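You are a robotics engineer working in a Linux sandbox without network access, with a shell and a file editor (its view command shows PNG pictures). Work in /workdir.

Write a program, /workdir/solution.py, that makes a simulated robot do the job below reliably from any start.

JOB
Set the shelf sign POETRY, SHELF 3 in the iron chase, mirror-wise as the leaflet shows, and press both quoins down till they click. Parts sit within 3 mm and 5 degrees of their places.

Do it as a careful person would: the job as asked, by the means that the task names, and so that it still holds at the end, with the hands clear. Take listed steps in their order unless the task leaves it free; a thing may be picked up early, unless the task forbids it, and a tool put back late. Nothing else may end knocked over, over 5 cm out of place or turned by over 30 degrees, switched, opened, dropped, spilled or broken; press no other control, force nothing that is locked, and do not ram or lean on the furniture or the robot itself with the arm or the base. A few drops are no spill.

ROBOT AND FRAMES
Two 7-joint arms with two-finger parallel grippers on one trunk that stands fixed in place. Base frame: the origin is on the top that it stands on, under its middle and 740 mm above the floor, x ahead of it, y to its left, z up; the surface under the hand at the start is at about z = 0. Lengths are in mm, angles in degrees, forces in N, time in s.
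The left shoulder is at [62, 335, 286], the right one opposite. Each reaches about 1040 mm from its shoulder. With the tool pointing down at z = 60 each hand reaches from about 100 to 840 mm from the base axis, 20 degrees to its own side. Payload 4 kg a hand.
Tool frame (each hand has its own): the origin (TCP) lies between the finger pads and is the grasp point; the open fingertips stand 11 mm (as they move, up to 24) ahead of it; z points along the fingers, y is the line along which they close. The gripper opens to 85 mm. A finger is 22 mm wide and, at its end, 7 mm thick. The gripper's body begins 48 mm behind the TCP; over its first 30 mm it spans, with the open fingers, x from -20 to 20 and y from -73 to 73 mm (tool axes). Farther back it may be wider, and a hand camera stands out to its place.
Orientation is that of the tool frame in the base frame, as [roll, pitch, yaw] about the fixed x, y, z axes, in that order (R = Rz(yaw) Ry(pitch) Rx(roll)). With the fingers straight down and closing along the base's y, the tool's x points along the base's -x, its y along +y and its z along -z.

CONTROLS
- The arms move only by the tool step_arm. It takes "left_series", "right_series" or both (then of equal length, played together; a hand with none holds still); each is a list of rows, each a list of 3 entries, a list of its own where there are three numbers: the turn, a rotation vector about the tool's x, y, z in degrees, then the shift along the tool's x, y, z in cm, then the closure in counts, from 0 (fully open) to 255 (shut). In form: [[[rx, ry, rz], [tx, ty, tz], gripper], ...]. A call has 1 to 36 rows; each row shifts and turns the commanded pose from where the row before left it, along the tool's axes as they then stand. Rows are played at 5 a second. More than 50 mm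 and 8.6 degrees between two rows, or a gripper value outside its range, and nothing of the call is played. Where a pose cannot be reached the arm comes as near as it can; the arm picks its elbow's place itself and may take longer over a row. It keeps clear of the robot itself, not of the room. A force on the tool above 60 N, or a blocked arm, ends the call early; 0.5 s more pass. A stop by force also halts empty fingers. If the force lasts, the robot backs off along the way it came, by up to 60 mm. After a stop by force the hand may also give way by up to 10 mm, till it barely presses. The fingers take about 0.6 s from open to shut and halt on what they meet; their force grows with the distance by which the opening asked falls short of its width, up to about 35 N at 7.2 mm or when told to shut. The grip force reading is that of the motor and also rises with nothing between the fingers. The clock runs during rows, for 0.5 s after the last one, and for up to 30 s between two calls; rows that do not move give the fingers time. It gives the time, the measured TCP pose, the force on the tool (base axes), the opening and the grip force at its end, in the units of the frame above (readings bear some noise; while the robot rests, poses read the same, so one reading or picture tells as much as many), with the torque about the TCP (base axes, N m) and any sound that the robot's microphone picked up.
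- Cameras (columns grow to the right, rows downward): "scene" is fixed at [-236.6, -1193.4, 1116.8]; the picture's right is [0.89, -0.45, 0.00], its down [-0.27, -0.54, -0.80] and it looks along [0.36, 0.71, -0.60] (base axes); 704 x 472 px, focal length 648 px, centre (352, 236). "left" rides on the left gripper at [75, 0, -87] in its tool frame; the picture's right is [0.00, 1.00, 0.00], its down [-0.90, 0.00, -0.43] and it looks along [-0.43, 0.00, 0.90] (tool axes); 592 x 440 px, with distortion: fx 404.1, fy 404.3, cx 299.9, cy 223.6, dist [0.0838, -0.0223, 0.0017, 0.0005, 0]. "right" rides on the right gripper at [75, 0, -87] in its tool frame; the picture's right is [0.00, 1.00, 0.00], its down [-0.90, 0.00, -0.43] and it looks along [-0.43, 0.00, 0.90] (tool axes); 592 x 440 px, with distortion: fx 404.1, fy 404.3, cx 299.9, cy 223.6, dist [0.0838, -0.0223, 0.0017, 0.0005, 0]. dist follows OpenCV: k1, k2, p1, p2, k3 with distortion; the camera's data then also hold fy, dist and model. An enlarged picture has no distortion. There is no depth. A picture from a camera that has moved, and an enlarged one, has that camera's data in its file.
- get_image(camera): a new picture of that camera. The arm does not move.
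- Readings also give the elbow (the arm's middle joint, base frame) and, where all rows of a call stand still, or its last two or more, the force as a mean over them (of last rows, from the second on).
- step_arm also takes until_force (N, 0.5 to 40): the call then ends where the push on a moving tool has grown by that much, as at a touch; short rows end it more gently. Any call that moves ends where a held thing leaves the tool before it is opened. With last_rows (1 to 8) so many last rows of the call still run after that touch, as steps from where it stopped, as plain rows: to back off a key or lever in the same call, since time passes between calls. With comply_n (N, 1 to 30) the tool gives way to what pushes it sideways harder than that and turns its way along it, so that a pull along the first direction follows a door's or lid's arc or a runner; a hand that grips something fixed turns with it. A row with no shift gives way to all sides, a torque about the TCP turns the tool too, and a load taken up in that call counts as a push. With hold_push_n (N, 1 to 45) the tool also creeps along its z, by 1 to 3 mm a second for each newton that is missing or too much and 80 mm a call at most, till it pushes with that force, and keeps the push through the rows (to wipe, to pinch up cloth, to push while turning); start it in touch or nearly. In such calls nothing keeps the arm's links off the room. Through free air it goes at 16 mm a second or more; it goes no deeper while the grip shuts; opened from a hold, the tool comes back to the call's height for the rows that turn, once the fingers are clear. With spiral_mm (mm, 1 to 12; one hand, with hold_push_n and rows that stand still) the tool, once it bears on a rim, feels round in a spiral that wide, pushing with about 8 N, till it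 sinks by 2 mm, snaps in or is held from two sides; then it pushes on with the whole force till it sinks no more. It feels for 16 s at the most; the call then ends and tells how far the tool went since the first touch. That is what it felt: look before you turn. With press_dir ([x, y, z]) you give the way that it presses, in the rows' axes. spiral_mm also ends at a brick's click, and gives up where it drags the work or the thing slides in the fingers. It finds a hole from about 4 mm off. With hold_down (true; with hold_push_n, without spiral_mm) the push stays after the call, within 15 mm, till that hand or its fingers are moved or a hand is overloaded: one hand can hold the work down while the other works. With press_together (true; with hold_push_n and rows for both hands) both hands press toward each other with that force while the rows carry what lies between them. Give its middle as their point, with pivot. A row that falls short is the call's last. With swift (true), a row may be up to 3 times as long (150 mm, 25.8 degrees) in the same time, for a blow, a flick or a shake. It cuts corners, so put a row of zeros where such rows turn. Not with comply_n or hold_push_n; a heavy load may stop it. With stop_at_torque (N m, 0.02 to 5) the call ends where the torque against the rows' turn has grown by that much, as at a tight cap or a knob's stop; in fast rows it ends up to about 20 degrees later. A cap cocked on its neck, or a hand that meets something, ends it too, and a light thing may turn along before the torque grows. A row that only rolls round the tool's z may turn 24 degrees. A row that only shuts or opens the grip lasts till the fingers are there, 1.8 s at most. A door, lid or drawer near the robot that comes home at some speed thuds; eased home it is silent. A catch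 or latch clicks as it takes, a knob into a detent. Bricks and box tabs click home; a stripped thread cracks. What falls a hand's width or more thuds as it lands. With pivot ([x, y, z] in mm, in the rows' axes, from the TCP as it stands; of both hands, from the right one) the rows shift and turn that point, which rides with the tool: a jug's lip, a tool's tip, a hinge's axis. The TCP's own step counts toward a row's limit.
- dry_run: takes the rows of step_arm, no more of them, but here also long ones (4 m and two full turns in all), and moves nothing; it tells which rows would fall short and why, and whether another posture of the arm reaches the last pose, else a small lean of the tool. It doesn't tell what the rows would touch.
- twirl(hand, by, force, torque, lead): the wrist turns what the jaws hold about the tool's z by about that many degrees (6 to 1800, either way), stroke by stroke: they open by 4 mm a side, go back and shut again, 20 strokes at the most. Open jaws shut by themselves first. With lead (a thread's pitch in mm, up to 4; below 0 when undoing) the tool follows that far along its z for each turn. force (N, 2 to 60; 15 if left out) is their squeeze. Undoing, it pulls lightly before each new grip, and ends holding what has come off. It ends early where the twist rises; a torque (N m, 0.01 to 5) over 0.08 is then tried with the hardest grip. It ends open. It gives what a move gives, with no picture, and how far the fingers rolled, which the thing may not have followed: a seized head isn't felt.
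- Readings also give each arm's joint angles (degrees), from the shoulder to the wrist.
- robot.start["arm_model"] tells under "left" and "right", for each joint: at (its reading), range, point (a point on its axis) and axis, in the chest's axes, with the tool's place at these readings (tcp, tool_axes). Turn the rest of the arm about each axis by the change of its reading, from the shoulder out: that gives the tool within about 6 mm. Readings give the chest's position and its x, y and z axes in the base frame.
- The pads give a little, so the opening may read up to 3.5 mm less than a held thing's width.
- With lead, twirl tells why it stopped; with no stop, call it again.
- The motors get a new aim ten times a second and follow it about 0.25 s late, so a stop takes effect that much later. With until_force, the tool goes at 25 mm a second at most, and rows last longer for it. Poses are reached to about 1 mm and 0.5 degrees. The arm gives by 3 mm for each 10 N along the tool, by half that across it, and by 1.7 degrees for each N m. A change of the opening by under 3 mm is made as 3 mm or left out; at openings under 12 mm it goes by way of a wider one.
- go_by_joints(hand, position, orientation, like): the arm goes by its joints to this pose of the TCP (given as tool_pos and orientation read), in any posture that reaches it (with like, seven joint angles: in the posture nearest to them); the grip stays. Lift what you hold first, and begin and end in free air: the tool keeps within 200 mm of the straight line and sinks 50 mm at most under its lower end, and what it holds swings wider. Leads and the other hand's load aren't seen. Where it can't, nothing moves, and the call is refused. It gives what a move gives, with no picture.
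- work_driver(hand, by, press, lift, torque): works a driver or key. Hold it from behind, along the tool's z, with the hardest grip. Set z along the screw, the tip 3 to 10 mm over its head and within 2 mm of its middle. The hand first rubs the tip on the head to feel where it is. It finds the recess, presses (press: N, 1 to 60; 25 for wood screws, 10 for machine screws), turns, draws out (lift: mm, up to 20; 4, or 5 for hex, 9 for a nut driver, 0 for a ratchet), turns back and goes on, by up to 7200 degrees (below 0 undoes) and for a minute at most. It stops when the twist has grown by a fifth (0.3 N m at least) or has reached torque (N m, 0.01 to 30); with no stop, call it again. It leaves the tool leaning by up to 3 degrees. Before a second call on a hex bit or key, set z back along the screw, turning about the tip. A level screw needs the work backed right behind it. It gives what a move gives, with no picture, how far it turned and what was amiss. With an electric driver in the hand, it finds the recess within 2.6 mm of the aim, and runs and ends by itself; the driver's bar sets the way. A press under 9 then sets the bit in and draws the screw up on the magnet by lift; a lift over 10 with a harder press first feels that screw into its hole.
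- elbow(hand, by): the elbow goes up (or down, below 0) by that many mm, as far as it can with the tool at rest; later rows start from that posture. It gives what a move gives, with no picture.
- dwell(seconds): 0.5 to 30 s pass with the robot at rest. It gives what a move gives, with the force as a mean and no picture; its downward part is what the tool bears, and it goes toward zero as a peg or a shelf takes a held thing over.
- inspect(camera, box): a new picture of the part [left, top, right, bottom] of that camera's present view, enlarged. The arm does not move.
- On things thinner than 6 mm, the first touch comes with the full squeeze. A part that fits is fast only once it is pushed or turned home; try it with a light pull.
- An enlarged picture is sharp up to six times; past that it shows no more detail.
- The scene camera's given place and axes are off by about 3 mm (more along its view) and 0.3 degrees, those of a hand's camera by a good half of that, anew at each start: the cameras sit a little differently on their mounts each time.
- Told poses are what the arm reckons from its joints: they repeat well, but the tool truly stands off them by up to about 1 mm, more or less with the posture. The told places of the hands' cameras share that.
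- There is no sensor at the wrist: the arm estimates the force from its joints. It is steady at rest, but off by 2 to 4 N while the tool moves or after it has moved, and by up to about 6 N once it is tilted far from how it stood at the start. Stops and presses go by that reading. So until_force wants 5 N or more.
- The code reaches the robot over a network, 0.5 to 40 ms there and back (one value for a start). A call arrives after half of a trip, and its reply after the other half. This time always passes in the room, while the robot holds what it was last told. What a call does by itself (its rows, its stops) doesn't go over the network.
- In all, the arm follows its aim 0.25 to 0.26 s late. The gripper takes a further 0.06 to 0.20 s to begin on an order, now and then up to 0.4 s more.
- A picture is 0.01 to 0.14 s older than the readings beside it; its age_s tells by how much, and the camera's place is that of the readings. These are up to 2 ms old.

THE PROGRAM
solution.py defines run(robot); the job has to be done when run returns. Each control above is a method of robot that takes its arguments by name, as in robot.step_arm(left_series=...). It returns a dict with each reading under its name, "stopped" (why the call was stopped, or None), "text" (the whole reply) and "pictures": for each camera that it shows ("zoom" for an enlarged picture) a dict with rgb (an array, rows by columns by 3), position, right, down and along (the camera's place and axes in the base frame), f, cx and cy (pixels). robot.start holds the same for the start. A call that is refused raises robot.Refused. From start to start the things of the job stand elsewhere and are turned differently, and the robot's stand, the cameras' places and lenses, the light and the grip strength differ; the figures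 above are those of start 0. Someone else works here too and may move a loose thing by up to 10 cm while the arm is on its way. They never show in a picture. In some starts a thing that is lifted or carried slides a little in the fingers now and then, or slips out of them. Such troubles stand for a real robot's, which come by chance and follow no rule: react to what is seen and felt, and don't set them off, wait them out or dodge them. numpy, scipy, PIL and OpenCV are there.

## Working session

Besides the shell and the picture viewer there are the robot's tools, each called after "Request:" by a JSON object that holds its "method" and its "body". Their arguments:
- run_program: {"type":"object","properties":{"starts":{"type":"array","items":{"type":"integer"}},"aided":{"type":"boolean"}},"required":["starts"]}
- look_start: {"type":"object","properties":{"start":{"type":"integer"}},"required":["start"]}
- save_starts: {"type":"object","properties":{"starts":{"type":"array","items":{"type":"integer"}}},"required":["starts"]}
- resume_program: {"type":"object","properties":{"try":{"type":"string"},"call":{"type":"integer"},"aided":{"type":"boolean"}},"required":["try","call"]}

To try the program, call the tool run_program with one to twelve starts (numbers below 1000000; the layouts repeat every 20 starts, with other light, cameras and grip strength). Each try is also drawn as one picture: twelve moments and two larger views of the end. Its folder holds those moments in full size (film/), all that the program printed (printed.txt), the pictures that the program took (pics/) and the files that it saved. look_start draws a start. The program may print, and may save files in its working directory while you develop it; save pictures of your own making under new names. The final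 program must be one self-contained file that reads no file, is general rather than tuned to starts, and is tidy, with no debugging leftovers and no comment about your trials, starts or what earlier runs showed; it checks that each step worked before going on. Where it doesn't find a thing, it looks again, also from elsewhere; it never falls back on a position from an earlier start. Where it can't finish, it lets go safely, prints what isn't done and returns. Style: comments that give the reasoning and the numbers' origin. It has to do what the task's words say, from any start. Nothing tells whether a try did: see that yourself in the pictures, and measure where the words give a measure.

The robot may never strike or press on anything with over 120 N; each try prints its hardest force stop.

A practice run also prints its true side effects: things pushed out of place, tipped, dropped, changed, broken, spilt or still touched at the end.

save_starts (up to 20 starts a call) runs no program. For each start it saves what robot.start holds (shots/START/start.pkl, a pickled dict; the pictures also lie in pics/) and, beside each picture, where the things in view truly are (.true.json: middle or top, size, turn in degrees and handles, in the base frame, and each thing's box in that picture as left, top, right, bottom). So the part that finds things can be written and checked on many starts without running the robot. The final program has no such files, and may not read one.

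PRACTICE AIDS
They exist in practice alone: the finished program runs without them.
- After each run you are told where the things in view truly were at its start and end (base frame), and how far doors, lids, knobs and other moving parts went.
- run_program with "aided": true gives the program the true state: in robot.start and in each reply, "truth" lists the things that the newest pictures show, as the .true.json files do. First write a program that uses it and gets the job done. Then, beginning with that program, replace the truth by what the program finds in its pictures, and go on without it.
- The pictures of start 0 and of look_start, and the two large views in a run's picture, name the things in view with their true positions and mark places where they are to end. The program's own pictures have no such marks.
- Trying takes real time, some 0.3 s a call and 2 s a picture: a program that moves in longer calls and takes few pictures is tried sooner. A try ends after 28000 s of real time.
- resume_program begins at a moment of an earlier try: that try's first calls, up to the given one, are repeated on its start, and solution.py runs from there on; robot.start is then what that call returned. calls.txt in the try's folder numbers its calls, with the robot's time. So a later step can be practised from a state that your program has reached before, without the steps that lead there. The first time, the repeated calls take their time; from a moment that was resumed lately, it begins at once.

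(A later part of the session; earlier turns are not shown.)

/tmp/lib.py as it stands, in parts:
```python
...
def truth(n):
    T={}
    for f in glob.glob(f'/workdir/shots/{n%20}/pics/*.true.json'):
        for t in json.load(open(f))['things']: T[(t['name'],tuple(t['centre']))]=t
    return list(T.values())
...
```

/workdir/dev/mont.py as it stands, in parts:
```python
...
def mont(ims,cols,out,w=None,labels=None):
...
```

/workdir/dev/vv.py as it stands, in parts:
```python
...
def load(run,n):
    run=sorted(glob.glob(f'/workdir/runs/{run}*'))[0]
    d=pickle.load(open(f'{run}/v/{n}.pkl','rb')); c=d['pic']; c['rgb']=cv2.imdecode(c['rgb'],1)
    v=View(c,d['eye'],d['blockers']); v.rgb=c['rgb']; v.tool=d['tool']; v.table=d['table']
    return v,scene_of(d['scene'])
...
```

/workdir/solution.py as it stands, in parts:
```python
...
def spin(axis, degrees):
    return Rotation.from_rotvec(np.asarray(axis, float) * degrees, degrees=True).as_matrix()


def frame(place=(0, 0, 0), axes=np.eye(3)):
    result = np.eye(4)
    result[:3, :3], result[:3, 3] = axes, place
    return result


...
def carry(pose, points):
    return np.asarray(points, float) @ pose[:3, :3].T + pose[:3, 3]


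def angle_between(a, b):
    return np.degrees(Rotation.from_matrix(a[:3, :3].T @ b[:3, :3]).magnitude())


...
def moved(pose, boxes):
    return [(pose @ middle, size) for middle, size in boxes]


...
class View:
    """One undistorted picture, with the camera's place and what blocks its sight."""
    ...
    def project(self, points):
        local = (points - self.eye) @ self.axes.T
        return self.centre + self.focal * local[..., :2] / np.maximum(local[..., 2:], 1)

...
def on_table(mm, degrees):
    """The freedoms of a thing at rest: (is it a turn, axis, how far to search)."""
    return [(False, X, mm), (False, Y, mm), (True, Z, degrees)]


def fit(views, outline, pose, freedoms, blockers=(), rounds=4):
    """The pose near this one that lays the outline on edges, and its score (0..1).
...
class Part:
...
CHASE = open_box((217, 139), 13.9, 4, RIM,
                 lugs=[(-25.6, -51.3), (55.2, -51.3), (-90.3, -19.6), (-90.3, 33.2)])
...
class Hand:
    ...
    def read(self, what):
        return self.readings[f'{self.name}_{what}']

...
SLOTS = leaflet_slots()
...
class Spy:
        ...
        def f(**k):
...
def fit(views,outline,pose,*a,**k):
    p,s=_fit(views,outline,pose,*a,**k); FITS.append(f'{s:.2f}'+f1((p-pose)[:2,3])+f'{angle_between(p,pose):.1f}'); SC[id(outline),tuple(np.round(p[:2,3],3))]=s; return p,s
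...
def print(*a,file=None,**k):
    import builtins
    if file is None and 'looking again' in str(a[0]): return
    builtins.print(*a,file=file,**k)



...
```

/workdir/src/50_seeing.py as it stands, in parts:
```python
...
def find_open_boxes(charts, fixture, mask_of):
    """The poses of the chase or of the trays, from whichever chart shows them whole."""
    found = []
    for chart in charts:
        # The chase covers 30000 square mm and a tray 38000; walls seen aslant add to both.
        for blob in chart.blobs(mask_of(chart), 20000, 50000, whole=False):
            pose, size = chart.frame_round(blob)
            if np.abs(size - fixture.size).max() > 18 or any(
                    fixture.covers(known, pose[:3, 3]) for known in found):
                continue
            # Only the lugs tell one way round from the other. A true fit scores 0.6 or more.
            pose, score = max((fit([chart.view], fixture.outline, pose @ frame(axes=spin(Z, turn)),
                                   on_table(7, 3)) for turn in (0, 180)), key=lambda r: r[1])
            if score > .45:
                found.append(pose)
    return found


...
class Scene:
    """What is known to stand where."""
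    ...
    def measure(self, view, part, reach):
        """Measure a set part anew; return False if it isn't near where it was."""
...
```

Request:
{"method": "resume_program", "body": {"try": "037_start68", "call": 413}}

```text
start 68: the program ran to its end; ended at 617 s after 62 calls; force stops 0; side effects: none; picture: runs/039_start68/film.png
truly, at the start (base frame, mm): iron chase middle [379.0, -48.0, 8.0], turned -88.0 degrees; narrow quad middle [406.0, 256.0, 15.0], turned -28.0 degrees; letter p block middle [271.0, -62.0, 12.0], turned -129.0 degrees; letter o block middle [537.0, -297.0, 12.0], turned -4.0 degrees; letter e block middle [527.0, 37.0, 12.0], turned -54.0 degrees; letter t block middle [355.0, -363.0, 18.0], turned -137.0 degrees; letter r block middle [569.0, -387.0, 12.0], turned -101.0 degrees; letter y block middle [175.0, -295.0, 12.0], turned 92.0 degrees; narrow quad middle [634.0, -345.0, 9.0], turned 169.0 degrees; long reglet middle [489.0, -88.0, 9.0], turned -86.0 degrees; letter s block middle [262.0, -471.0, 12.0], turned -161.0 degrees; letter h block middle [204.0, 136.0, 12.0], turned -132.0 degrees; letter e block middle [540.0, 320.0, 12.0], turned 174.0 degrees; letter l block middle [336.0, 384.0, 12.0], turned -130.0 degrees; letter f block middle [218.0, 193.0, 12.0], turned -163.0 degrees; word space block middle [256.0, 22.0, 9.0], turned -133.0 degrees
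truly, at the end (base frame, mm): iron chase middle [379.0, -48.0, 8.0], turned -88.0 degrees; narrow quad middle [416.0, 11.0, 13.0], turned -88.0 degrees; letter p block middle [419.0, -119.0, 16.0], turned -88.0 degrees; letter o block middle [419.0, -96.0, 16.0], turned 92.0 degrees; letter e block middle [418.0, -74.0, 16.0], turned -88.0 degrees; letter t block middle [417.0, -53.0, 16.0], turned -88.0 degrees; letter r block middle [416.0, -30.0, 16.0], turned -88.0 degrees; letter y block middle [416.0, -7.0, 16.0], turned -88.0 degrees; narrow quad middle [420.0, -136.0, 13.0], turned -88.0 degrees; long reglet middle [219.0, 330.0, 9.0], turned -103.0 degrees; letter s block middle [262.0, -471.0, 12.0], turned -161.0 degrees; letter h block middle [204.0, 136.0, 12.0], turned -132.0 degrees; letter e block middle [540.0, 320.0, 12.0], turned 174.0 degrees; letter l block middle [336.0, 384.0, 12.0], turned -130.0 degrees; letter f block middle [218.0, 193.0, 12.0], turned -163.0 degrees; word space block middle [256.0, 22.0, 9.0], turned -133.0 degrees
```

```bash
cd /workdir && for r in runs/038* runs/039*; do echo $r; grep -v -E 'forme|chase v|REVIEW' $r/log.txt | cut -c1-190 | head -22; done
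```

```text
runs/038_start68
== 8 long reglet call 0 t 482.7 real 256
 pick #7 v1 right (449.2 -153.7 45.9)(92.1 15.0) -> (201.1 250.5 33.6)(76.6 14.8) spot op 17.1 w17.0 fit 0.88(-0.7 0.0)0.4
 exam v3 long reglet (542.4 -101.6 8.5)h94.3 -> ['long reglet(542.3 -101.2 8.5)h94.6*'] gone []
 pick #27 v4 right (540.9 -81.5 35.7)(94.6 0.0) -> (374.7 -43.4 40.9)(91.7 0.0) slot op 13.9 w14.0 fit 0.84(0.2 -0.3)0.0
   hold long  v5 0.85 sag 5.2
   put (0.2 2.3 1.7) F [-3.1, 3.6, 0.5] op 13.9
   seat lo(-0.6 -15.9 -0.7).86 DOUBT
== END call 36 t 521.8 real 286 locked 0
runs/039_start68
== 8 long reglet call 0 t 522.6 real 20
 DRAG #7 long reglet (461.1 -60.4 8.5) -> (461.1 -119.4 8.5)
 exam v0 long reglet (461.1 -119.4 8.5)h91.5 -> [] gone []
 HUNT #8 v1-5 long reglet (461.1 -119.4 0.0) -> (461.5 -116.8 8.5)h91.4 0.81(0.0 0.0)1.5
 pick #30 v6 right (462.7 -174.8 28.7)(91.4 0.0) -> (206.4 272.9 29.9)(76.6 0.0) spot op 13.9 w14.0 fit 0.86(-0.3 0.7)0.0
 exam v8 long reglet (542.4 -101.6 8.5)h94.3 -> ['long reglet(542.0 -100.7 8.5)h94.6*'] gone []
 pick #51 v9 right (540.3 -80.9 35.7)(94.7 0.0) -> (374.4 -45.2 40.9)(91.7 0.0) slot op 13.9 w14.0 fit 0.83(-0.1 -0.1)0.1
   hold long  v10 0.84 sag -0.3
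   put (-0.5 1.8 2.6) F [-1.6, 5.1, 1.0] op 13.9
   seat lo(-0.6 -15.9 0.1).86 DOUBT
== END call 60 t 608.6 real 95 locked 0
```

```bash
cd /workdir && sed -i 's/A true fit scores 0.6 or more\./A true fit scores about 0.8./' src/50_seeing.py && python3 dev/build.py && grep -n '.\{101,\}' solution.py; python3 -m py_compile solution.py && rm -rf src_v7 && cp -r src src_v7 && cp solution.py dev/final_a.py
cat > dev/verify.py <<'E'
import sys; sys.path.insert(0,'/workdir/dev')
from lib import *
import os
ims=[];labels=[]
for r in sorted(d for a in sys.argv[1:] for d in glob.glob(f'/workdir/runs/{a}*')):
    fs=sorted(glob.glob(r+'/pics/*_zoom.png'),key=lambda f:int(os.path.basename(f).split('_')[0])); f=fs[-1]
    c=json.load(open(f[:-3]+'json')); c['rgb']=cv2.imread(f)[:,:,::-1].copy()
    v=View(c,c['position']); s=int(r.split('start')[-1])
    t=[t for t in truth(s) if t['name']=='iron chase'][0]
    P=frame((*t['centre'][:2],0),spin(Z,t['yaw']))
    hid=lambda P:moved(P,[(sl.home,sl.kind.size) for sl in SLOTS])
    P,sc=fit([v],CHASE.outline,P,on_table(10,3),hid(P))
    for k in range(2):
        P,sc=fit([v],CHASE.outline,P,[(False,X,3),(False,Y,3),(False,Z,6)],hid(P)); P,sc=fit([v],CHASE.outline,P,on_table(2,1),hid(P))
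    S=Scene(); S.chase=P; S.forme=[Part(sl.kind,sl.home.copy()) for sl in SLOTS]
    ok=[S.measure(v,p,6) for p in S.forme]
    mm=[np.linalg.norm((p.pose-sl.home)[:2,3]) for p,sl in zip(S.forme,SLOTS)]; dg=[angle_between(p.pose,sl.home) for p,sl in zip(S.forme,SLOTS)]
    pr=open(r+'/printed.txt').read().strip().splitlines()
    print(s,'chase %.2f'%sc,'found',sum(ok),'max mm %.1f'%max(mm),'deg %.1f'%max(dg),'|',[l[:75] for l in pr][:6])
    g=np.dstack(np.meshgrid(np.arange(-115,115,.6),np.arange(75,-75,-.6))+(np.full((250,384),22.),)) if False else None
    x,y=np.meshgrid(np.arange(-115,115,.6),np.arange(75,-75,-.6)); g=carry(P,np.dstack([x,y,np.full_like(x,22)]))
    ims.append(cv2.remap(np.ascontiguousarray(c['rgb'][:,:,::-1]),v.project(g).astype(np.float32),None,cv2.INTER_CUBIC)); labels.append(str(s))
mont(ims,min(4,len(ims)),'/workdir/view/a.png',labels=labels)
E
python3 dev/verify.py 037_start65 037_start70
```

```text
2159 lines
65 chase 0.81 found 20 max mm 0.8 deg 1.4 | []
70 chase 0.80 found 20 max mm 1.3 deg 1.5 | []
```

Request:
{"method": "run_program", "body": {"starts": [200,201,202,203,204,205,206,207,208,209]}}

```text
start 200: the program ran to its end; ended at 799 s after 541 calls; force stops 0; side effects: none; picture: runs/040_start200/film.png
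truly, at the start (base frame, mm): iron chase middle [365.0, 130.0, 8.0], turned -90.0 degrees; narrow quad middle [153.0, 169.0, 9.0], turned 36.0 degrees; letter p block middle [201.0, -149.0, 12.0], turned -122.0 degrees; letter o block middle [149.0, 113.0, 12.0], turned 93.0 degrees; letter e block middle [617.0, 404.0, 12.0], turned 86.0 degrees; letter t block middle [249.0, 217.0, 12.0], turned -47.0 degrees; letter r block middle [391.0, -202.0, 18.0], turned 149.0 degrees; letter y block middle [472.0, -232.0, 18.0], turned 132.0 degrees; narrow quad middle [347.0, -337.0, 9.0], turned 157.0 degrees; long reglet middle [487.0, 104.0, 9.0], turned -94.0 degrees; letter s block middle [592.0, -138.0, 12.0], turned -76.0 degrees; letter h block middle [534.0, 329.0, 12.0], turned -173.0 degrees; letter e block middle [277.0, 362.0, 12.0], turned 168.0 degrees; letter l block middle [201.0, 279.0, 12.0], turned -17.0 degrees; letter f block middle [348.0, 597.0, 12.0], turned -57.0 degrees; word space block middle [485.0, 238.0, 9.0], turned -165.0 degrees
truly, at the end (base frame, mm): iron chase middle [365.0, 130.0, 8.0], turned -90.0 degrees; narrow quad middle [404.0, 188.0, 13.0], turned 90.0 degrees; letter p block middle [404.0, 58.0, 16.0], turned -90.0 degrees; letter o block middle [404.0, 81.0, 16.0], turned 90.0 degrees; letter e block middle [356.0, 93.0, 16.0], turned -90.0 degrees; letter t block middle [404.0, 124.0, 16.0], turned -90.0 degrees; letter r block middle [404.0, 147.0, 16.0], turned -90.0 degrees; letter y block middle [404.0, 170.0, 16.0], turned -90.0 degrees; narrow quad middle [404.0, 41.0, 13.0], turned -90.0 degrees; long reglet middle [380.0, 115.0, 13.0], turned -90.0 degrees; letter s block middle [356.0, 46.0, 16.0],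 turned -90.0 degrees; letter h block middle [356.0, 70.0, 16.0], turned -90.0 degrees; letter e block middle [404.0, 103.0, 16.0], turned -90.0 degrees; letter l block middle [356.0, 112.0, 16.0], turned -90.0 degrees; letter f block middle [356.0, 131.0, 16.0], turned -90.0 degrees; word space block middle [356.0, 157.0, 13.0], turned 90.0 degrees

start 201: the program ran to its end; ended at 759 s after 588 calls; force stops 0; side effects: none; picture: runs/040_start201/film.png
truly, at the start (base frame, mm): iron chase middle [382.0, -33.0, 8.0], turned -85.0 degrees; narrow quad middle [543.0, 288.0, 9.0], turned -159.0 degrees; letter p block middle [264.0, -411.0, 12.0], turned 40.0 degrees; letter o block middle [173.0, -291.0, 12.0], turned 81.0 degrees; letter e block middle [215.0, 162.0, 12.0], turned 93.0 degrees; letter t block middle [531.0, -175.0, 12.0], turned -178.0 degrees; letter r block middle [305.0, -349.0, 12.0], turned -1.0 degrees; letter y block middle [447.0, -380.0, 18.0], turned -40.0 degrees; narrow quad middle [539.0, -342.0, 9.0], turned 51.0 degrees; long reglet middle [165.0, -8.0, 9.0], turned -167.0 degrees; letter s block middle [234.0, -323.0, 12.0], turned 163.0 degrees; letter h block middle [360.0, 462.0, 12.0], turned 134.0 degrees; letter e block middle [512.0, 117.0, 12.0], turned -143.0 degrees; letter l block middle [434.0, 190.0, 18.0], turned -16.0 degrees; letter f block middle [254.0, 413.0, 12.0], turned 100.0 degrees; word space block middle [260.0, 66.0, 9.0], turned 66.0 degrees
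truly, at the end (base frame, mm): iron chase middle [383.0, -33.0, 8.0], turned -85.0 degrees; narrow quad middle [416.0, 28.0, 13.0], turned 95.0 degrees; letter p block middle [428.0, -101.0, 16.0], turned -85.0 degrees; letter o block middle [426.0, -78.0, 16.0], turned 95.0 degrees; letter e block middle [424.0, -56.0, 16.0], turned -85.0 degrees; letter t block middle [422.0, -35.0, 16.0], turned -85.0 degrees; letter r block middle [420.0, -13.0, 16.0], turned -85.0 degrees; letter y block middle [418.0, 10.0, 16.0], turned -85.0 degrees; narrow quad middle [429.0, -118.0, 13.0], turned 95.0 degrees; long reglet middle [351.0, -51.0, 13.0], turned -85.0 degrees; letter s block middle [381.0, -117.0, 16.0], turned -85.0 degrees; letter h block middle [379.0, -93.0, 16.0], turned -85.0 degrees; letter e block middle [377.0, -71.0, 16.0], turned -85.0 degrees; letter l block middle [375.0, -52.0, 16.0], turned -85.0 degrees; letter f block middle [373.0, -33.0, 16.0], turned -85.0 degrees; word space block middle [371.0, -7.0, 13.0], turned -85.0 degrees

start 202: the program ran to its end; ended at 720 s after 555 calls; force stops 0; side effects: none; picture: runs/040_start202/film.png
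truly, at the start (base frame, mm): iron chase middle [375.0, 86.0, 8.0], turned -95.0 degrees; narrow quad middle [640.0, 378.0, 9.0], turned -11.0 degrees; letter p block middle [258.0, -179.0, 12.0], turned 42.0 degrees; letter o block middle [462.0, -276.0, 18.0], turned 8.0 degrees; letter e block middle [522.0, 204.0, 12.0], turned 147.0 degrees; letter t block middle [313.0, -195.0, 12.0], turned 71.0 degrees; letter r block middle [245.0, -31.0, 12.0], turned 134.0 degrees; letter y block middle [249.0, 61.0, 12.0], turned 175.0 degrees; narrow quad middle [192.0, -283.0, 9.0], turned 138.0 degrees; long reglet middle [495.0, 85.0, 9.0], turned -89.0 degrees; letter s block middle [575.0, -262.0, 12.0], turned -154.0 degrees; letter h block middle [298.0, 536.0, 12.0], turned -167.0 degrees; letter e block middle [197.0, 336.0, 12.0], turned 163.0 degrees; letter l block middle [382.0, 424.0, 18.0], turned -54.0 degrees; letter f block middle [444.0, 377.0, 18.0], turned -111.0 degrees; word space block middle [144.0, 217.0, 9.0], turned 143.0 degrees
truly, at the end (base frame, mm): iron chase middle [375.0, 86.0, 8.0], turned -95.0 degrees; narrow quad middle [419.0, 141.0, 13.0], turned -95.0 degrees; letter p block middle [407.0, 11.0, 16.0], turned -95.0 degrees; letter o block middle [409.0, 34.0, 16.0], turned 85.0 degrees; letter e block middle [411.0, 56.0, 16.0], turned -95.0 degrees; letter t block middle [413.0, 77.0, 16.0], turned -95.0 degrees; letter r block middle [415.0, 99.0, 16.0], turned -95.0 degrees; letter y block middle [418.0, 123.0, 16.0], turned -95.0 degrees; narrow quad middle [406.0, -6.0, 13.0], turned 85.0 degrees; long reglet middle [389.0, 70.0, 13.0], turned -95.0 degrees; letter s block middle [358.0, 4.0, 16.0], turned -95.0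 degrees; letter h block middle [361.0, 28.0, 16.0], turned -95.0 degrees; letter e block middle [363.0, 50.0, 16.0], turned -95.0 degrees; letter l block middle [364.0, 69.0, 16.0], turned -95.0 degrees; letter f block middle [366.0, 88.0, 16.0], turned -95.0 degrees; word space block middle [368.0, 114.0, 13.0], turned -95.0 degrees

start 203: the program did not end by itself; ended at 31 s after 24 calls; force stops 0; side effects: none; picture: runs/040_start203/film.png
truly, at the start (base frame, mm): iron chase middle [365.0, 30.0, 8.0], turned -90.0 degrees; narrow quad middle [202.0, 152.0, 9.0], turned 30.0 degrees; letter p block middle [171.0, -219.0, 12.0], turned -82.0 degrees; letter o block middle [517.0, -426.0, 12.0], turned -168.0 degrees; letter e block middle [309.0, 331.0, 12.0], turned 55.0 degrees; letter t block middle [257.0, -321.0, 12.0], turned -112.0 degrees; letter r block middle [475.0, -311.0, 18.0], turned 136.0 degrees; letter y block middle [488.0, -154.0, 18.0], turned 167.0 degrees; narrow quad middle [410.0, -171.0, 15.0], turned 96.0 degrees; long reglet middle [472.0, 78.0, 9.0], turned -90.0 degrees; letter s block middle [472.0, -73.0, 12.0], turned 146.0 degrees; letter h block middle [544.0, 345.0, 12.0], turned 103.0 degrees; letter e block middle [459.0, 325.0, 18.0], turned -74.0 degrees; letter l block middle [406.0, 365.0, 18.0], turned -104.0 degrees; letter f block middle [332.0, 167.0, 12.0], turned 118.0 degrees; word space block middle [260.0, 262.0, 9.0], turned -155.0 degrees
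truly, at the end (base frame, mm): iron chase middle [365.0, 30.0, 8.0], turned -90.0 degrees; narrow quad middle [202.0, 152.0, 9.0], turned 30.0 degrees; letter p block middle [171.0, -219.0, 12.0], turned -82.0 degrees; letter o block middle [517.0, -426.0, 12.0], turned -168.0 degrees; letter e block middle [309.0, 331.0, 12.0], turned 55.0 degrees; letter t block middle [257.0, -321.0, 12.0], turned -112.0 degrees; letter r block middle [475.0, -311.0, 18.0], turned 136.0 degrees; letter y block middle [488.0, -154.0, 18.0], turned 167.0 degrees; narrow quad middle [410.0, -171.0, 15.0], turned 96.0 degrees; long reglet middle [472.0, 78.0, 9.0], turned -90.0 degrees; letter s block middle [472.0, -73.0, 12.0], turned 146.0 degrees; letter h block middle [544.0, 345.0, 12.0], turned 103.0 degrees; letter e block middle [459.0, 325.0, 18.0], turned -74.0 degrees; letter l block middle [406.0, 365.0, 18.0], turned -104.0 degrees; letter f block middle [332.0, 167.0, 12.0], turned 118.0 degrees; word space block middle [260.0, 262.0, 9.0], turned -155.0 degrees

start 204: the program ran to its end; ended at 795 s after 546 calls; force stops 0; side effects: none; picture: runs/040_start204/film.png
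truly, at the start (base frame, mm): iron chase middle [366.0, -13.0, 8.0], turned -90.0 degrees; narrow quad middle [228.0, 185.0, 9.0], turned -158.0 degrees; letter p block middle [555.0, -326.0, 12.0], turned -162.0 degrees; letter o block middle [526.0, -103.0, 12.0], turned -99.0 degrees; letter e block middle [529.0, 170.0, 12.0], turned 47.0 degrees; letter t block middle [258.0, -211.0, 12.0], turned 12.0 degrees; letter r block middle [563.0, -268.0, 12.0], turned 73.0 degrees; letter y block middle [301.0, -296.0, 12.0], turned 25.0 degrees; narrow quad middle [152.0, -306.0, 9.0], turned -19.0 degrees; long reglet middle [478.0, -12.0, 9.0], turned -91.0 degrees; letter s block middle [618.0, -342.0, 12.0], turned -75.0 degrees; letter h block middle [462.0, 434.0, 12.0], turned -117.0 degrees; letter e block middle [234.0, 84.0, 12.0], turned 101.0 degrees; letter l block middle [197.0, 259.0, 12.0], turned -174.0 degrees; letter f block middle [172.0, 202.0, 12.0], turned -140.0 degrees; word space block middle [182.0, -90.0, 9.0], turned 164.0 degrees
truly, at the end (base frame, mm): iron chase middle [366.0, -13.0, 8.0], turned -90.0 degrees; narrow quad middle [405.0, -102.0, 13.0], turned -90.0 degrees; letter p block middle [405.0, -85.0, 16.0], turned -90.0 degrees; letter o block middle [405.0, -62.0, 16.0], turned -90.0 degrees; letter e block middle [357.0, -50.0, 16.0], turned -90.0 degrees; letter t block middle [405.0, -19.0, 16.0], turned -90.0 degrees; letter r block middle [405.0, 4.0, 16.0], turned -90.0 degrees; letter y block middle [405.0, 27.0, 16.0], turned -90.0 degrees; narrow quad middle [405.0, 45.0, 13.0], turned 90.0 degrees; long reglet middle [381.0, -28.0, 13.0], turned -90.0 degrees; letter s block middle [357.0, -97.0, 16.0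], turned -90.0 degrees; letter h block middle [357.0, -73.0, 16.0], turned -90.0 degrees; letter e block middle [405.0, -40.0, 16.0], turned -90.0 degrees; letter l block middle [357.0, -31.0, 16.0], turned -90.0 degrees; letter f block middle [357.0, -12.0, 16.0], turned -90.0 degrees; word space block middle [357.0, 14.0, 13.0], turned 90.0 degrees

start 205: the program ran to its end; ended at 905 s after 634 calls; force stops 0; side effects: none; picture: runs/040_start205/film.png
truly, at the start (base frame, mm): iron chase middle [340.0, -82.0, 8.0], turned -100.0 degrees; narrow quad middle [156.0, -22.0, 9.0], turned 5.0 degrees; letter p block middle [468.0, -189.0, 12.0], turned 77.0 degrees; letter o block middle [523.0, -218.0, 12.0], turned -17.0 degrees; letter e block middle [98.0, -41.0, 12.0], turned 150.0 degrees; letter t block middle [390.0, -328.0, 18.0], turned -60.0 degrees; letter r block middle [234.0, -470.0, 12.0], turned 139.0 degrees; letter y block middle [623.0, -341.0, 12.0], turned 25.0 degrees; narrow quad middle [271.0, -291.0, 9.0], turned 54.0 degrees; long reglet middle [465.0, -55.0, 9.0], turned -82.0 degrees; letter s block middle [525.0, -329.0, 12.0], turned 84.0 degrees; letter h block middle [318.0, 380.0, 12.0], turned 37.0 degrees; letter e block middle [242.0, 92.0, 12.0], turned 38.0 degrees; letter l block middle [337.0, 272.0, 12.0], turned -172.0 degrees; letter f block middle [453.0, 164.0, 18.0], turned 105.0 degrees; word space block middle [296.0, 109.0, 9.0], turned 6.0 degrees
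truly, at the end (base frame, mm): iron chase middle [340.0, -82.0, 8.0], turned -100.0 degrees; narrow quad middle [388.0, -31.0, 13.0], turned -100.0 degrees; letter p block middle [366.0, -160.0, 16.0], turned -100.0 degrees; letter o block middle [370.0, -137.0, 16.0], turned 80.0 degrees; letter e block middle [325.0, -117.0, 16.0], turned -100.0 degrees; letter t block middle [377.0, -95.0, 16.0], turned -100.0 degrees; letter r block middle [381.0, -72.0, 16.0], turned -100.0 degrees; letter y block middle [385.0, -49.0, 16.0], turned -100.0 degrees; narrow quad middle [363.0, -176.0, 13.0], turned 80.0 degrees; long reglet middle [352.0, -100.0, 13.0], turned -100.0 degrees; letter s block middle [316.0, -163.0, 16.0], turned -100.0 degrees; letter h block middle [321.0, -139.0, 16.0], turned -100.0 degrees; letter e block middle [374.0, -115.0, 16.0], turned -100.0 degrees; letter l block middle [328.0, -98.0, 16.0], turned -100.0 degrees; letter f block middle [331.0, -80.0, 16.0], turned -100.0 degrees; word space block middle [336.0, -54.0, 13.0], turned -100.0 degrees
the right hand stopped: stopped in row 1 (right hand): the held thing left the tool; the commanded pose is now the measured one; looking again

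start 206: the program ran to its end; ended at 795 s after 620 calls; force stops 0; side effects: none; picture: runs/040_start206/film.png
truly, at the start (base frame, mm): iron chase middle [296.0, 18.0, 8.0], turned -88.0 degrees; narrow quad middle [333.0, 156.0, 9.0], turned -115.0 degrees; letter p block middle [393.0, -337.0, 18.0], turned 44.0 degrees; letter o block middle [479.0, -428.0, 12.0], turned 79.0 degrees; letter e block middle [381.0, 354.0, 18.0], turned -9.0 degrees; letter t block middle [44.0, -113.0, 12.0], turned 43.0 degrees; letter r block middle [219.0, -184.0, 12.0], turned 55.0 degrees; letter y block middle [411.0, -423.0, 12.0], turned 105.0 degrees; narrow quad middle [514.0, -324.0, 9.0], turned -45.0 degrees; long reglet middle [424.0, 11.0, 9.0], turned 81.0 degrees; letter s block middle [222.0, -378.0, 12.0], turned -34.0 degrees; letter h block middle [455.0, 125.0, 12.0], turned 81.0 degrees; letter e block middle [263.0, 193.0, 12.0], turned 127.0 degrees; letter l block middle [182.0, 226.0, 12.0], turned -61.0 degrees; letter f block middle [165.0, 73.0, 12.0], turned 31.0 degrees; word space block middle [249.0, 457.0, 9.0], turned -38.0 degrees
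truly, at the end (base frame, mm): iron chase middle [296.0, 18.0, 8.0], turned -88.0 degrees; narrow quad middle [338.0, -70.0, 13.0], turned -88.0 degrees; letter p block middle [337.0, -53.0, 16.0], turned -88.0 degrees; letter o block middle [336.0, -30.0, 16.0], turned -88.0 degrees; letter e block middle [336.0, -7.0, 16.0], turned -88.0 degrees; letter t block middle [335.0, 13.0, 16.0], turned -88.0 degrees; letter r block middle [334.0, 36.0, 16.0], turned -88.0 degrees; letter y block middle [334.0, 59.0, 16.0], turned -88.0 degrees; narrow quad middle [333.0, 77.0, 13.0], turned 92.0 degrees; long reglet middle [311.0, 3.0, 13.0], turned 92.0 degrees; letter s block middle [289.0, -66.0, 16.0], turned -88.0 degrees; letter h block middle [289.0, -42.0, 16.0], turned -88.0 degrees; letter e block middle [288.0, -19.0, 16.0], turned -88.0 degrees; letter l block middle [287.0, 0.0, 16.0], turned -88.0 degrees; letter f block middle [287.0, 18.0, 16.0], turned -88.0 degrees; word space block middle [286.0, 44.0, 13.0], turned -88.0 degrees
the S stopped on its way down: it fell short; looking again

start 207: the program ran to its end; ended at 956 s after 616 calls; force stops 0; side effects: none; picture: runs/040_start207/film.png
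truly, at the start (base frame, mm): iron chase middle [326.0, 81.0, 8.0], turned -91.0 degrees; narrow quad middle [356.0, 398.0, 15.0], turned -148.0 degrees; letter o block middle [572.0, -208.0, 12.0], turned 7.0 degrees; letter e block middle [199.0, 482.0, 12.0], turned -113.0 degrees; letter t block middle [54.0, 108.0, 12.0], turned 106.0 degrees; letter r block middle [179.0, -73.0, 12.0], turned 119.0 degrees; letter y block middle [515.0, -178.0, 12.0], turned 82.0 degrees; narrow quad middle [403.0, -298.0, 15.0], turned -114.0 degrees; long reglet middle [429.0, 106.0, 9.0], turned -86.0 degrees; letter s block middle [180.0, -152.0, 12.0], turned 40.0 degrees; letter h block middle [159.0, 343.0, 12.0], turned -160.0 degrees; letter e block middle [298.0, 540.0, 12.0], turned 125.0 degrees; letter l block middle [513.0, 397.0, 12.0], turned 111.0 degrees; letter f block middle [243.0, 425.0, 12.0], turned -2.0 degrees; word space block middle [206.0, 121.0, 9.0], turned -156.0 degrees; figure three block middle [448.0, -377.0, 12.0], turned -124.0 degrees
truly, at the end (base frame, mm): iron chase middle [326.0, 81.0, 8.0], turned -91.0 degrees; narrow quad middle [366.0, 139.0, 13.0], turned -91.0 degrees; letter p block middle [364.0, 9.0, 16.0], turned -91.0 degrees; letter o block middle [364.0, 32.0, 16.0], turned 89.0 degrees; letter e block middle [316.0, 44.0, 16.0], turned -91.0 degrees; letter t block middle [365.0, 75.0, 16.0], turned -91.0 degrees; letter r block middle [365.0, 97.0, 16.0], turned -91.0 degrees; letter y block middle [366.0, 121.0, 16.0], turned -91.0 degrees; narrow quad middle [363.0, -8.0, 13.0], turned -91.0 degrees; long reglet middle [341.0, 66.0, 13.0], turned -91.0 degrees; letter s block middle [315.0, -2.0, 16.0],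 turned -91.0 degrees; letter h block middle [316.0, 22.0, 16.0], turned -91.0 degrees; letter e block middle [364.0, 54.0, 16.0], turned -91.0 degrees; letter l block middle [317.0, 63.0, 16.0], turned -91.0 degrees; letter f block middle [317.0, 82.0, 16.0], turned -91.0 degrees; word space block middle [317.0, 108.0, 13.0], turned -91.0 degrees

start 208: the program ran to its end; ended at 774 s after 641 calls; force stops 0; side effects: none; picture: runs/040_start208/film.png
truly, at the start (base frame, mm): iron chase middle [379.0, -48.0, 8.0], turned -88.0 degrees; narrow quad middle [406.0, 256.0, 15.0], turned -28.0 degrees; letter p block middle [271.0, -62.0, 12.0], turned -129.0 degrees; letter o block middle [537.0, -297.0, 12.0], turned -4.0 degrees; letter e block middle [527.0, 37.0, 12.0], turned -54.0 degrees; letter t block middle [355.0, -363.0, 18.0], turned -137.0 degrees; letter r block middle [569.0, -387.0, 12.0], turned -101.0 degrees; letter y block middle [175.0, -295.0, 12.0], turned 92.0 degrees; narrow quad middle [634.0, -345.0, 9.0], turned 169.0 degrees; long reglet middle [489.0, -88.0, 9.0], turned -86.0 degrees; letter s block middle [262.0, -471.0, 12.0], turned -161.0 degrees; letter h block middle [204.0, 136.0, 12.0], turned -132.0 degrees; letter e block middle [540.0, 320.0, 12.0], turned 174.0 degrees; letter l block middle [336.0, 384.0, 12.0], turned -130.0 degrees; letter f block middle [218.0, 193.0, 12.0], turned -163.0 degrees; word space block middle [256.0, 22.0, 9.0], turned -133.0 degrees
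truly, at the end (base frame, mm): iron chase middle [379.0, -48.0, 8.0], turned -88.0 degrees; narrow quad middle [420.0, -136.0, 13.0], turned -88.0 degrees; letter p block middle [420.0, -119.0, 16.0], turned -88.0 degrees; letter o block middle [419.0, -96.0, 16.0], turned 92.0 degrees; letter e block middle [418.0, -74.0, 16.0], turned -88.0 degrees; letter t block middle [418.0, -53.0, 16.0], turned -88.0 degrees; letter r block middle [417.0, -30.0, 16.0], turned -88.0 degrees; letter y block middle [416.0, -7.0, 16.0], turned -88.0 degrees; narrow quad middle [416.0, 11.0, 13.0], turned 92.0 degrees; long reglet middle [394.0, -63.0, 13.0], turned -88.0 degrees; letter s block middle [372.0, -132.0, 16.0], turned -88.0 degrees; letter h block middle [371.0, -108.0, 16.0], turned -88.0 degrees; letter e block middle [371.0, -85.0, 16.0], turned -88.0 degrees; letter l block middle [370.0, -66.0, 16.0], turned -88.0 degrees; letter f block middle [370.0, -48.0, 16.0], turned -88.0 degrees; word space block middle [369.0, -22.0, 13.0], turned -88.0 degrees
the right hand stopped: stopped in row 16 (right hand): the held thing left the tool; the commanded pose is now the measured one; looking again

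start 209: the program ran to its end; ended at 766 s after 571 calls; force stops 0; side effects: none; picture: runs/040_start209/film.png
truly, at the start (base frame, mm): iron chase middle [377.0, 7.0, 8.0], turned -85.0 degrees; narrow quad middle [411.0, 472.0, 9.0], turned -41.0 degrees; letter p block middle [387.0, -318.0, 18.0], turned -65.0 degrees; letter o block middle [286.0, -412.0, 12.0], turned -119.0 degrees; letter e block middle [430.0, 181.0, 18.0], turned 9.0 degrees; letter t block middle [300.0, -245.0, 12.0], turned 75.0 degrees; letter r block middle [260.0, -137.0, 12.0], turned -141.0 degrees; letter y block middle [104.0, -61.0, 12.0], turned -110.0 degrees; narrow quad middle [469.0, -288.0, 15.0], turned -121.0 degrees; long reglet middle [491.0, -25.0, 9.0], turned -90.0 degrees; letter s block middle [203.0, -199.0, 12.0], turned 170.0 degrees; letter h block middle [537.0, 167.0, 12.0], turned 37.0 degrees; letter e block middle [251.0, 182.0, 12.0], turned 24.0 degrees; letter l block middle [442.0, 275.0, 18.0], turned 107.0 degrees; letter f block middle [103.0, 150.0, 12.0], turned 119.0 degrees; word space block middle [191.0, 28.0, 9.0], turned 85.0 degrees
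truly, at the end (base frame, mm): iron chase middle [378.0, 7.0, 8.0], turned -85.0 degrees; narrow quad middle [424.0, -78.0, 13.0], turned -85.0 degrees; letter p block middle [422.0, -61.0, 16.0], turned -85.0 degrees; letter o block middle [420.0, -38.0, 16.0], turned -85.0 degrees; letter e block middle [418.0, -16.0, 16.0], turned -85.0 degrees; letter t block middle [417.0, 5.0, 16.0], turned -85.0 degrees; letter r block middle [415.0, 27.0, 16.0], turned -85.0 degrees; letter y block middle [413.0, 51.0, 16.0], turned -85.0 degrees; narrow quad middle [411.0, 68.0, 13.0], turned -85.0 degrees; long reglet middle [394.0, -7.0, 13.0], turned -85.0 degrees; letter s block middle [375.0, -77.0, 16.0], turned -85.0 degrees; letter h block middle [373.0, -53.0, 16.0], turned -85.0 degrees; letter e block middle [371.0, -30.0, 16.0], turned -85.0 degrees; letter l block middle [370.0, -12.0, 16.0], turned -85.0 degrees; letter f block middle [368.0, 7.0, 16.0], turned -85.0 degrees; word space block middle [366.0, 33.0, 13.0], turned 95.0 degrees
```

```bash
cd /workdir && python3 dev/verify.py 040
```

```text
200 chase 0.80 found 20 max mm 1.0 deg 1.2 | []
201 chase 0.79 found 20 max mm 1.1 deg 0.9 | []
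202 chase 0.80 found 20 max mm 1.2 deg 1.4 | []
203 chase 0.00 found 20 max mm 0.0 deg 0.0 | []
204 chase 0.78 found 20 max mm 1.4 deg 1.5 | []
205 chase 0.80 found 20 max mm 1.1 deg 1.4 | ['the right hand stopped: stopped in row 1 (right hand): the held thing left ']
206 chase 0.80 found 20 max mm 1.1 deg 1.0 | ['the S stopped on its way down: it fell short; looking again']
207 chase 0.81 found 20 max mm 1.0 deg 1.9 | []
208 chase 0.80 found 20 max mm 1.2 deg 1.1 | ['the right hand stopped: stopped in row 16 (right hand): the held thing left']
209 chase 0.78 found 20 max mm 1.4 deg 1.4 | []
```

View /workdir/view/a.png

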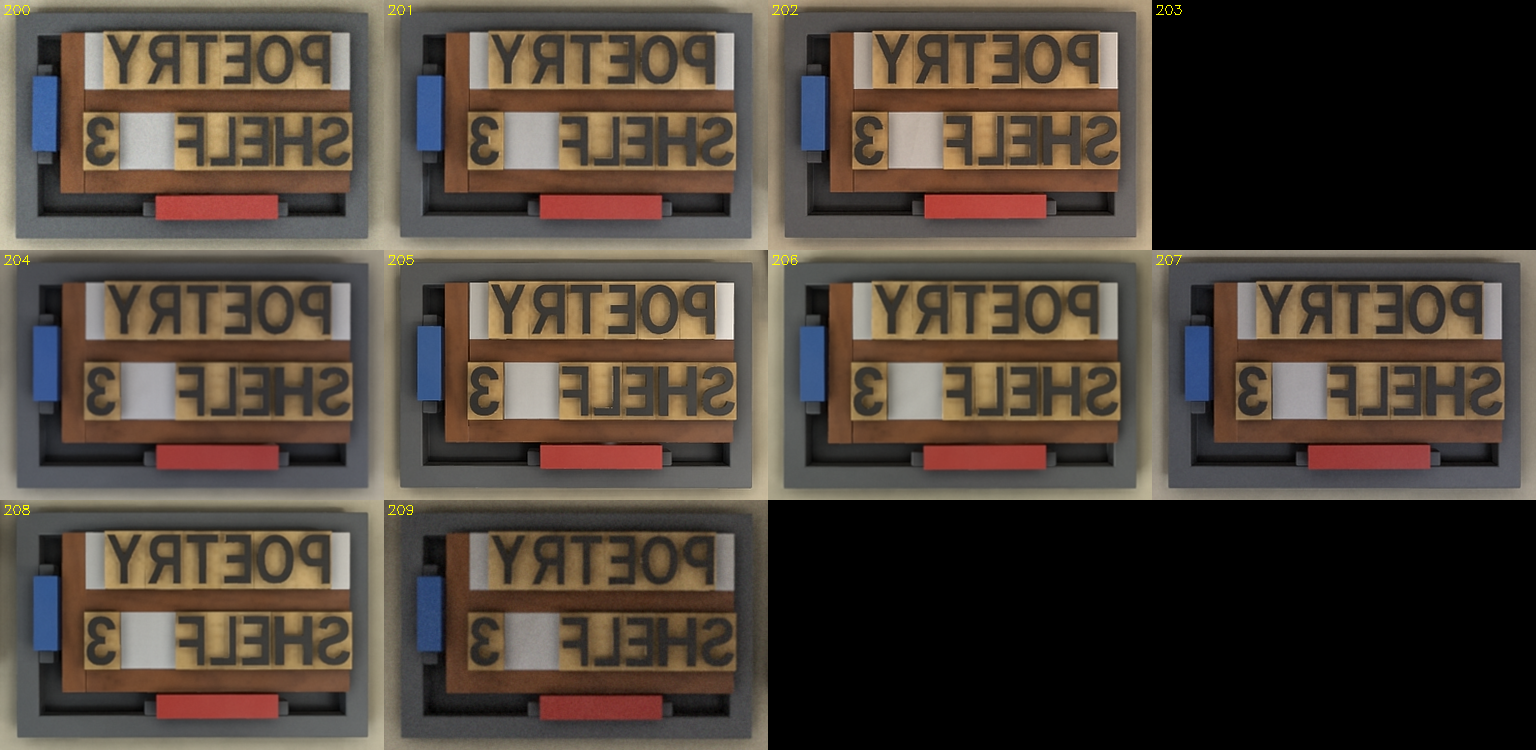

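```bash
cd /workdir; ls runs | tail -15; ls -la runs/040_start203 runs/040_start203/pics; cat runs/040_start203/calls.txt; cat runs/040_start203/printed.txt; wc -l src/*
```

```text
037_start68
037_start69
037_start70
038_start68
039_start68
040_start200
040_start201
040_start202
040_start203
040_start204
040_start205
040_start206
040_start207
040_start208
040_start209
runs/040_start203:
total 1372
drwxr-xr-x   4 agent agent    4096 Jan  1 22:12 .
drwxr-xr-x 104 agent agent    4096 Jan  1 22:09 ..
-rw-r--r--   1 agent agent     473 Jan  1  1970 calls.txt
drwxr-xr-x   2 agent agent    4096 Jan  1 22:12 film
-rw-r--r--   1 agent agent 1273187 Jan  1  1970 film.png
drwxr-xr-x   2 agent agent    4096 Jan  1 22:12 pics
-rw-r--r--   1 agent agent       0 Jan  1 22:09 printed.txt
-rw-r--r--   1 agent agent  108015 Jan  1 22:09 solution.py

runs/040_start203/pics:
total 4724
drwxr-xr-x 2 agent agent   4096 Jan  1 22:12 .
drwxr-xr-x 4 agent agent   4096 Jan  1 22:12 ..
-rw-r--r-- 1 agent agent    271 Jan  1  1970 000_left.json
-rw-r--r-- 1 agent agent 361897 Jan  1  1970 000_left.png
-rw-r--r-- 1 agent agent    272 Jan  1  1970 000_right.json
-rw-r--r-- 1 agent agent 354159 Jan  1  1970 000_right.png
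-rw-r--r-- 1 agent agent    196 Jan  1  1970 000_scene.json
-rw-r--r-- 1 agent agent 434056 Jan  1  1970 000_scene.png
-rw-r--r-- 1 agent agent    193 Jan  1  1970 008_zoom.json
-rw-r--r-- 1 agent agent 380716 Jan  1  1970 008_zoom.png
-rw-r--r-- 1 agent agent    194 Jan  1  1970 009_zoom.json
-rw-r--r-- 1 agent agent 383716 Jan  1  1970 009_zoom.png
-rw-r--r-- 1 agent agent    193 Jan  1  1970 011_zoom.json
-rw-r--r-- 1 agent agent 373475 Jan  1  1970 011_zoom.png
-rw-r--r-- 1 agent agent    193 Jan  1  1970 013_zoom.json
-rw-r--r-- 1 agent agent 366943 Jan  1  1970 013_zoom.png
-rw-r--r-- 1 agent agent    193 Jan  1  1970 016_zoom.json
-rw-r--r-- 1 agent agent 361834 Jan  1  1970 016_zoom.png
-rw-r--r-- 1 agent agent    196 Jan  1  1970 021_zoom.json
-rw-r--r-- 1 agent agent 356102 Jan  1  1970 021_zoom.png
-rw-r--r-- 1 agent agent    197 Jan  1  1970 022_zoom.json
-rw-r--r-- 1 agent agent 356567 Jan  1  1970 022_zoom.png
-rw-r--r-- 1 agent agent    192 Jan  1  1970 024_zoom.json
-rw-r--r-- 1 agent agent 352484 Jan  1  1970 024_zoom.png
-rw-r--r-- 1 agent agent    196 Jan  1  1970 026_zoom.json
-rw-r--r-- 1 agent agent 339738 Jan  1  1970 026_zoom.png
-rw-r--r-- 1 agent agent    195 Jan  1  1970 029_zoom.json
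-rw-r--r-- 1 agent agent 331227 Jan  1  1970 029_zoom.png
1 1.3 s step_arm
2 5.2 s go_by_joints
3 5.9 s step_arm
4 8.0 s step_arm
5 11.2 s go_by_joints
6 11.2 s inspect
7 11.3 s inspect
8 13.6 s go_by_joints
9 13.6 s inspect
10 15.8 s go_by_joints
11 15.8 s inspect
12 18.1 s go_by_joints
13 18.2 s inspect
14 19.3 s go_by_joints
15 20.0 s step_arm
16 23.9 s go_by_joints
17 24.0 s inspect
18 24.1 s inspect
19 26.3 s go_by_joints
20 26.3 s inspect
21 28.5 s go_by_joints
22 28.6 s inspect
23 30.9 s go_by_joints
24 30.9 s inspect
    23 src/10_head.py
    89 src/20_geometry.py
   161 src/30_view.py
   164 src/40_things.py
   383 src/50_seeing.py
   203 src/55_hunt.py
   274 src/60_hand.py
   333 src/70_plan.py
   529 src/80_job.py
  2159 total
```

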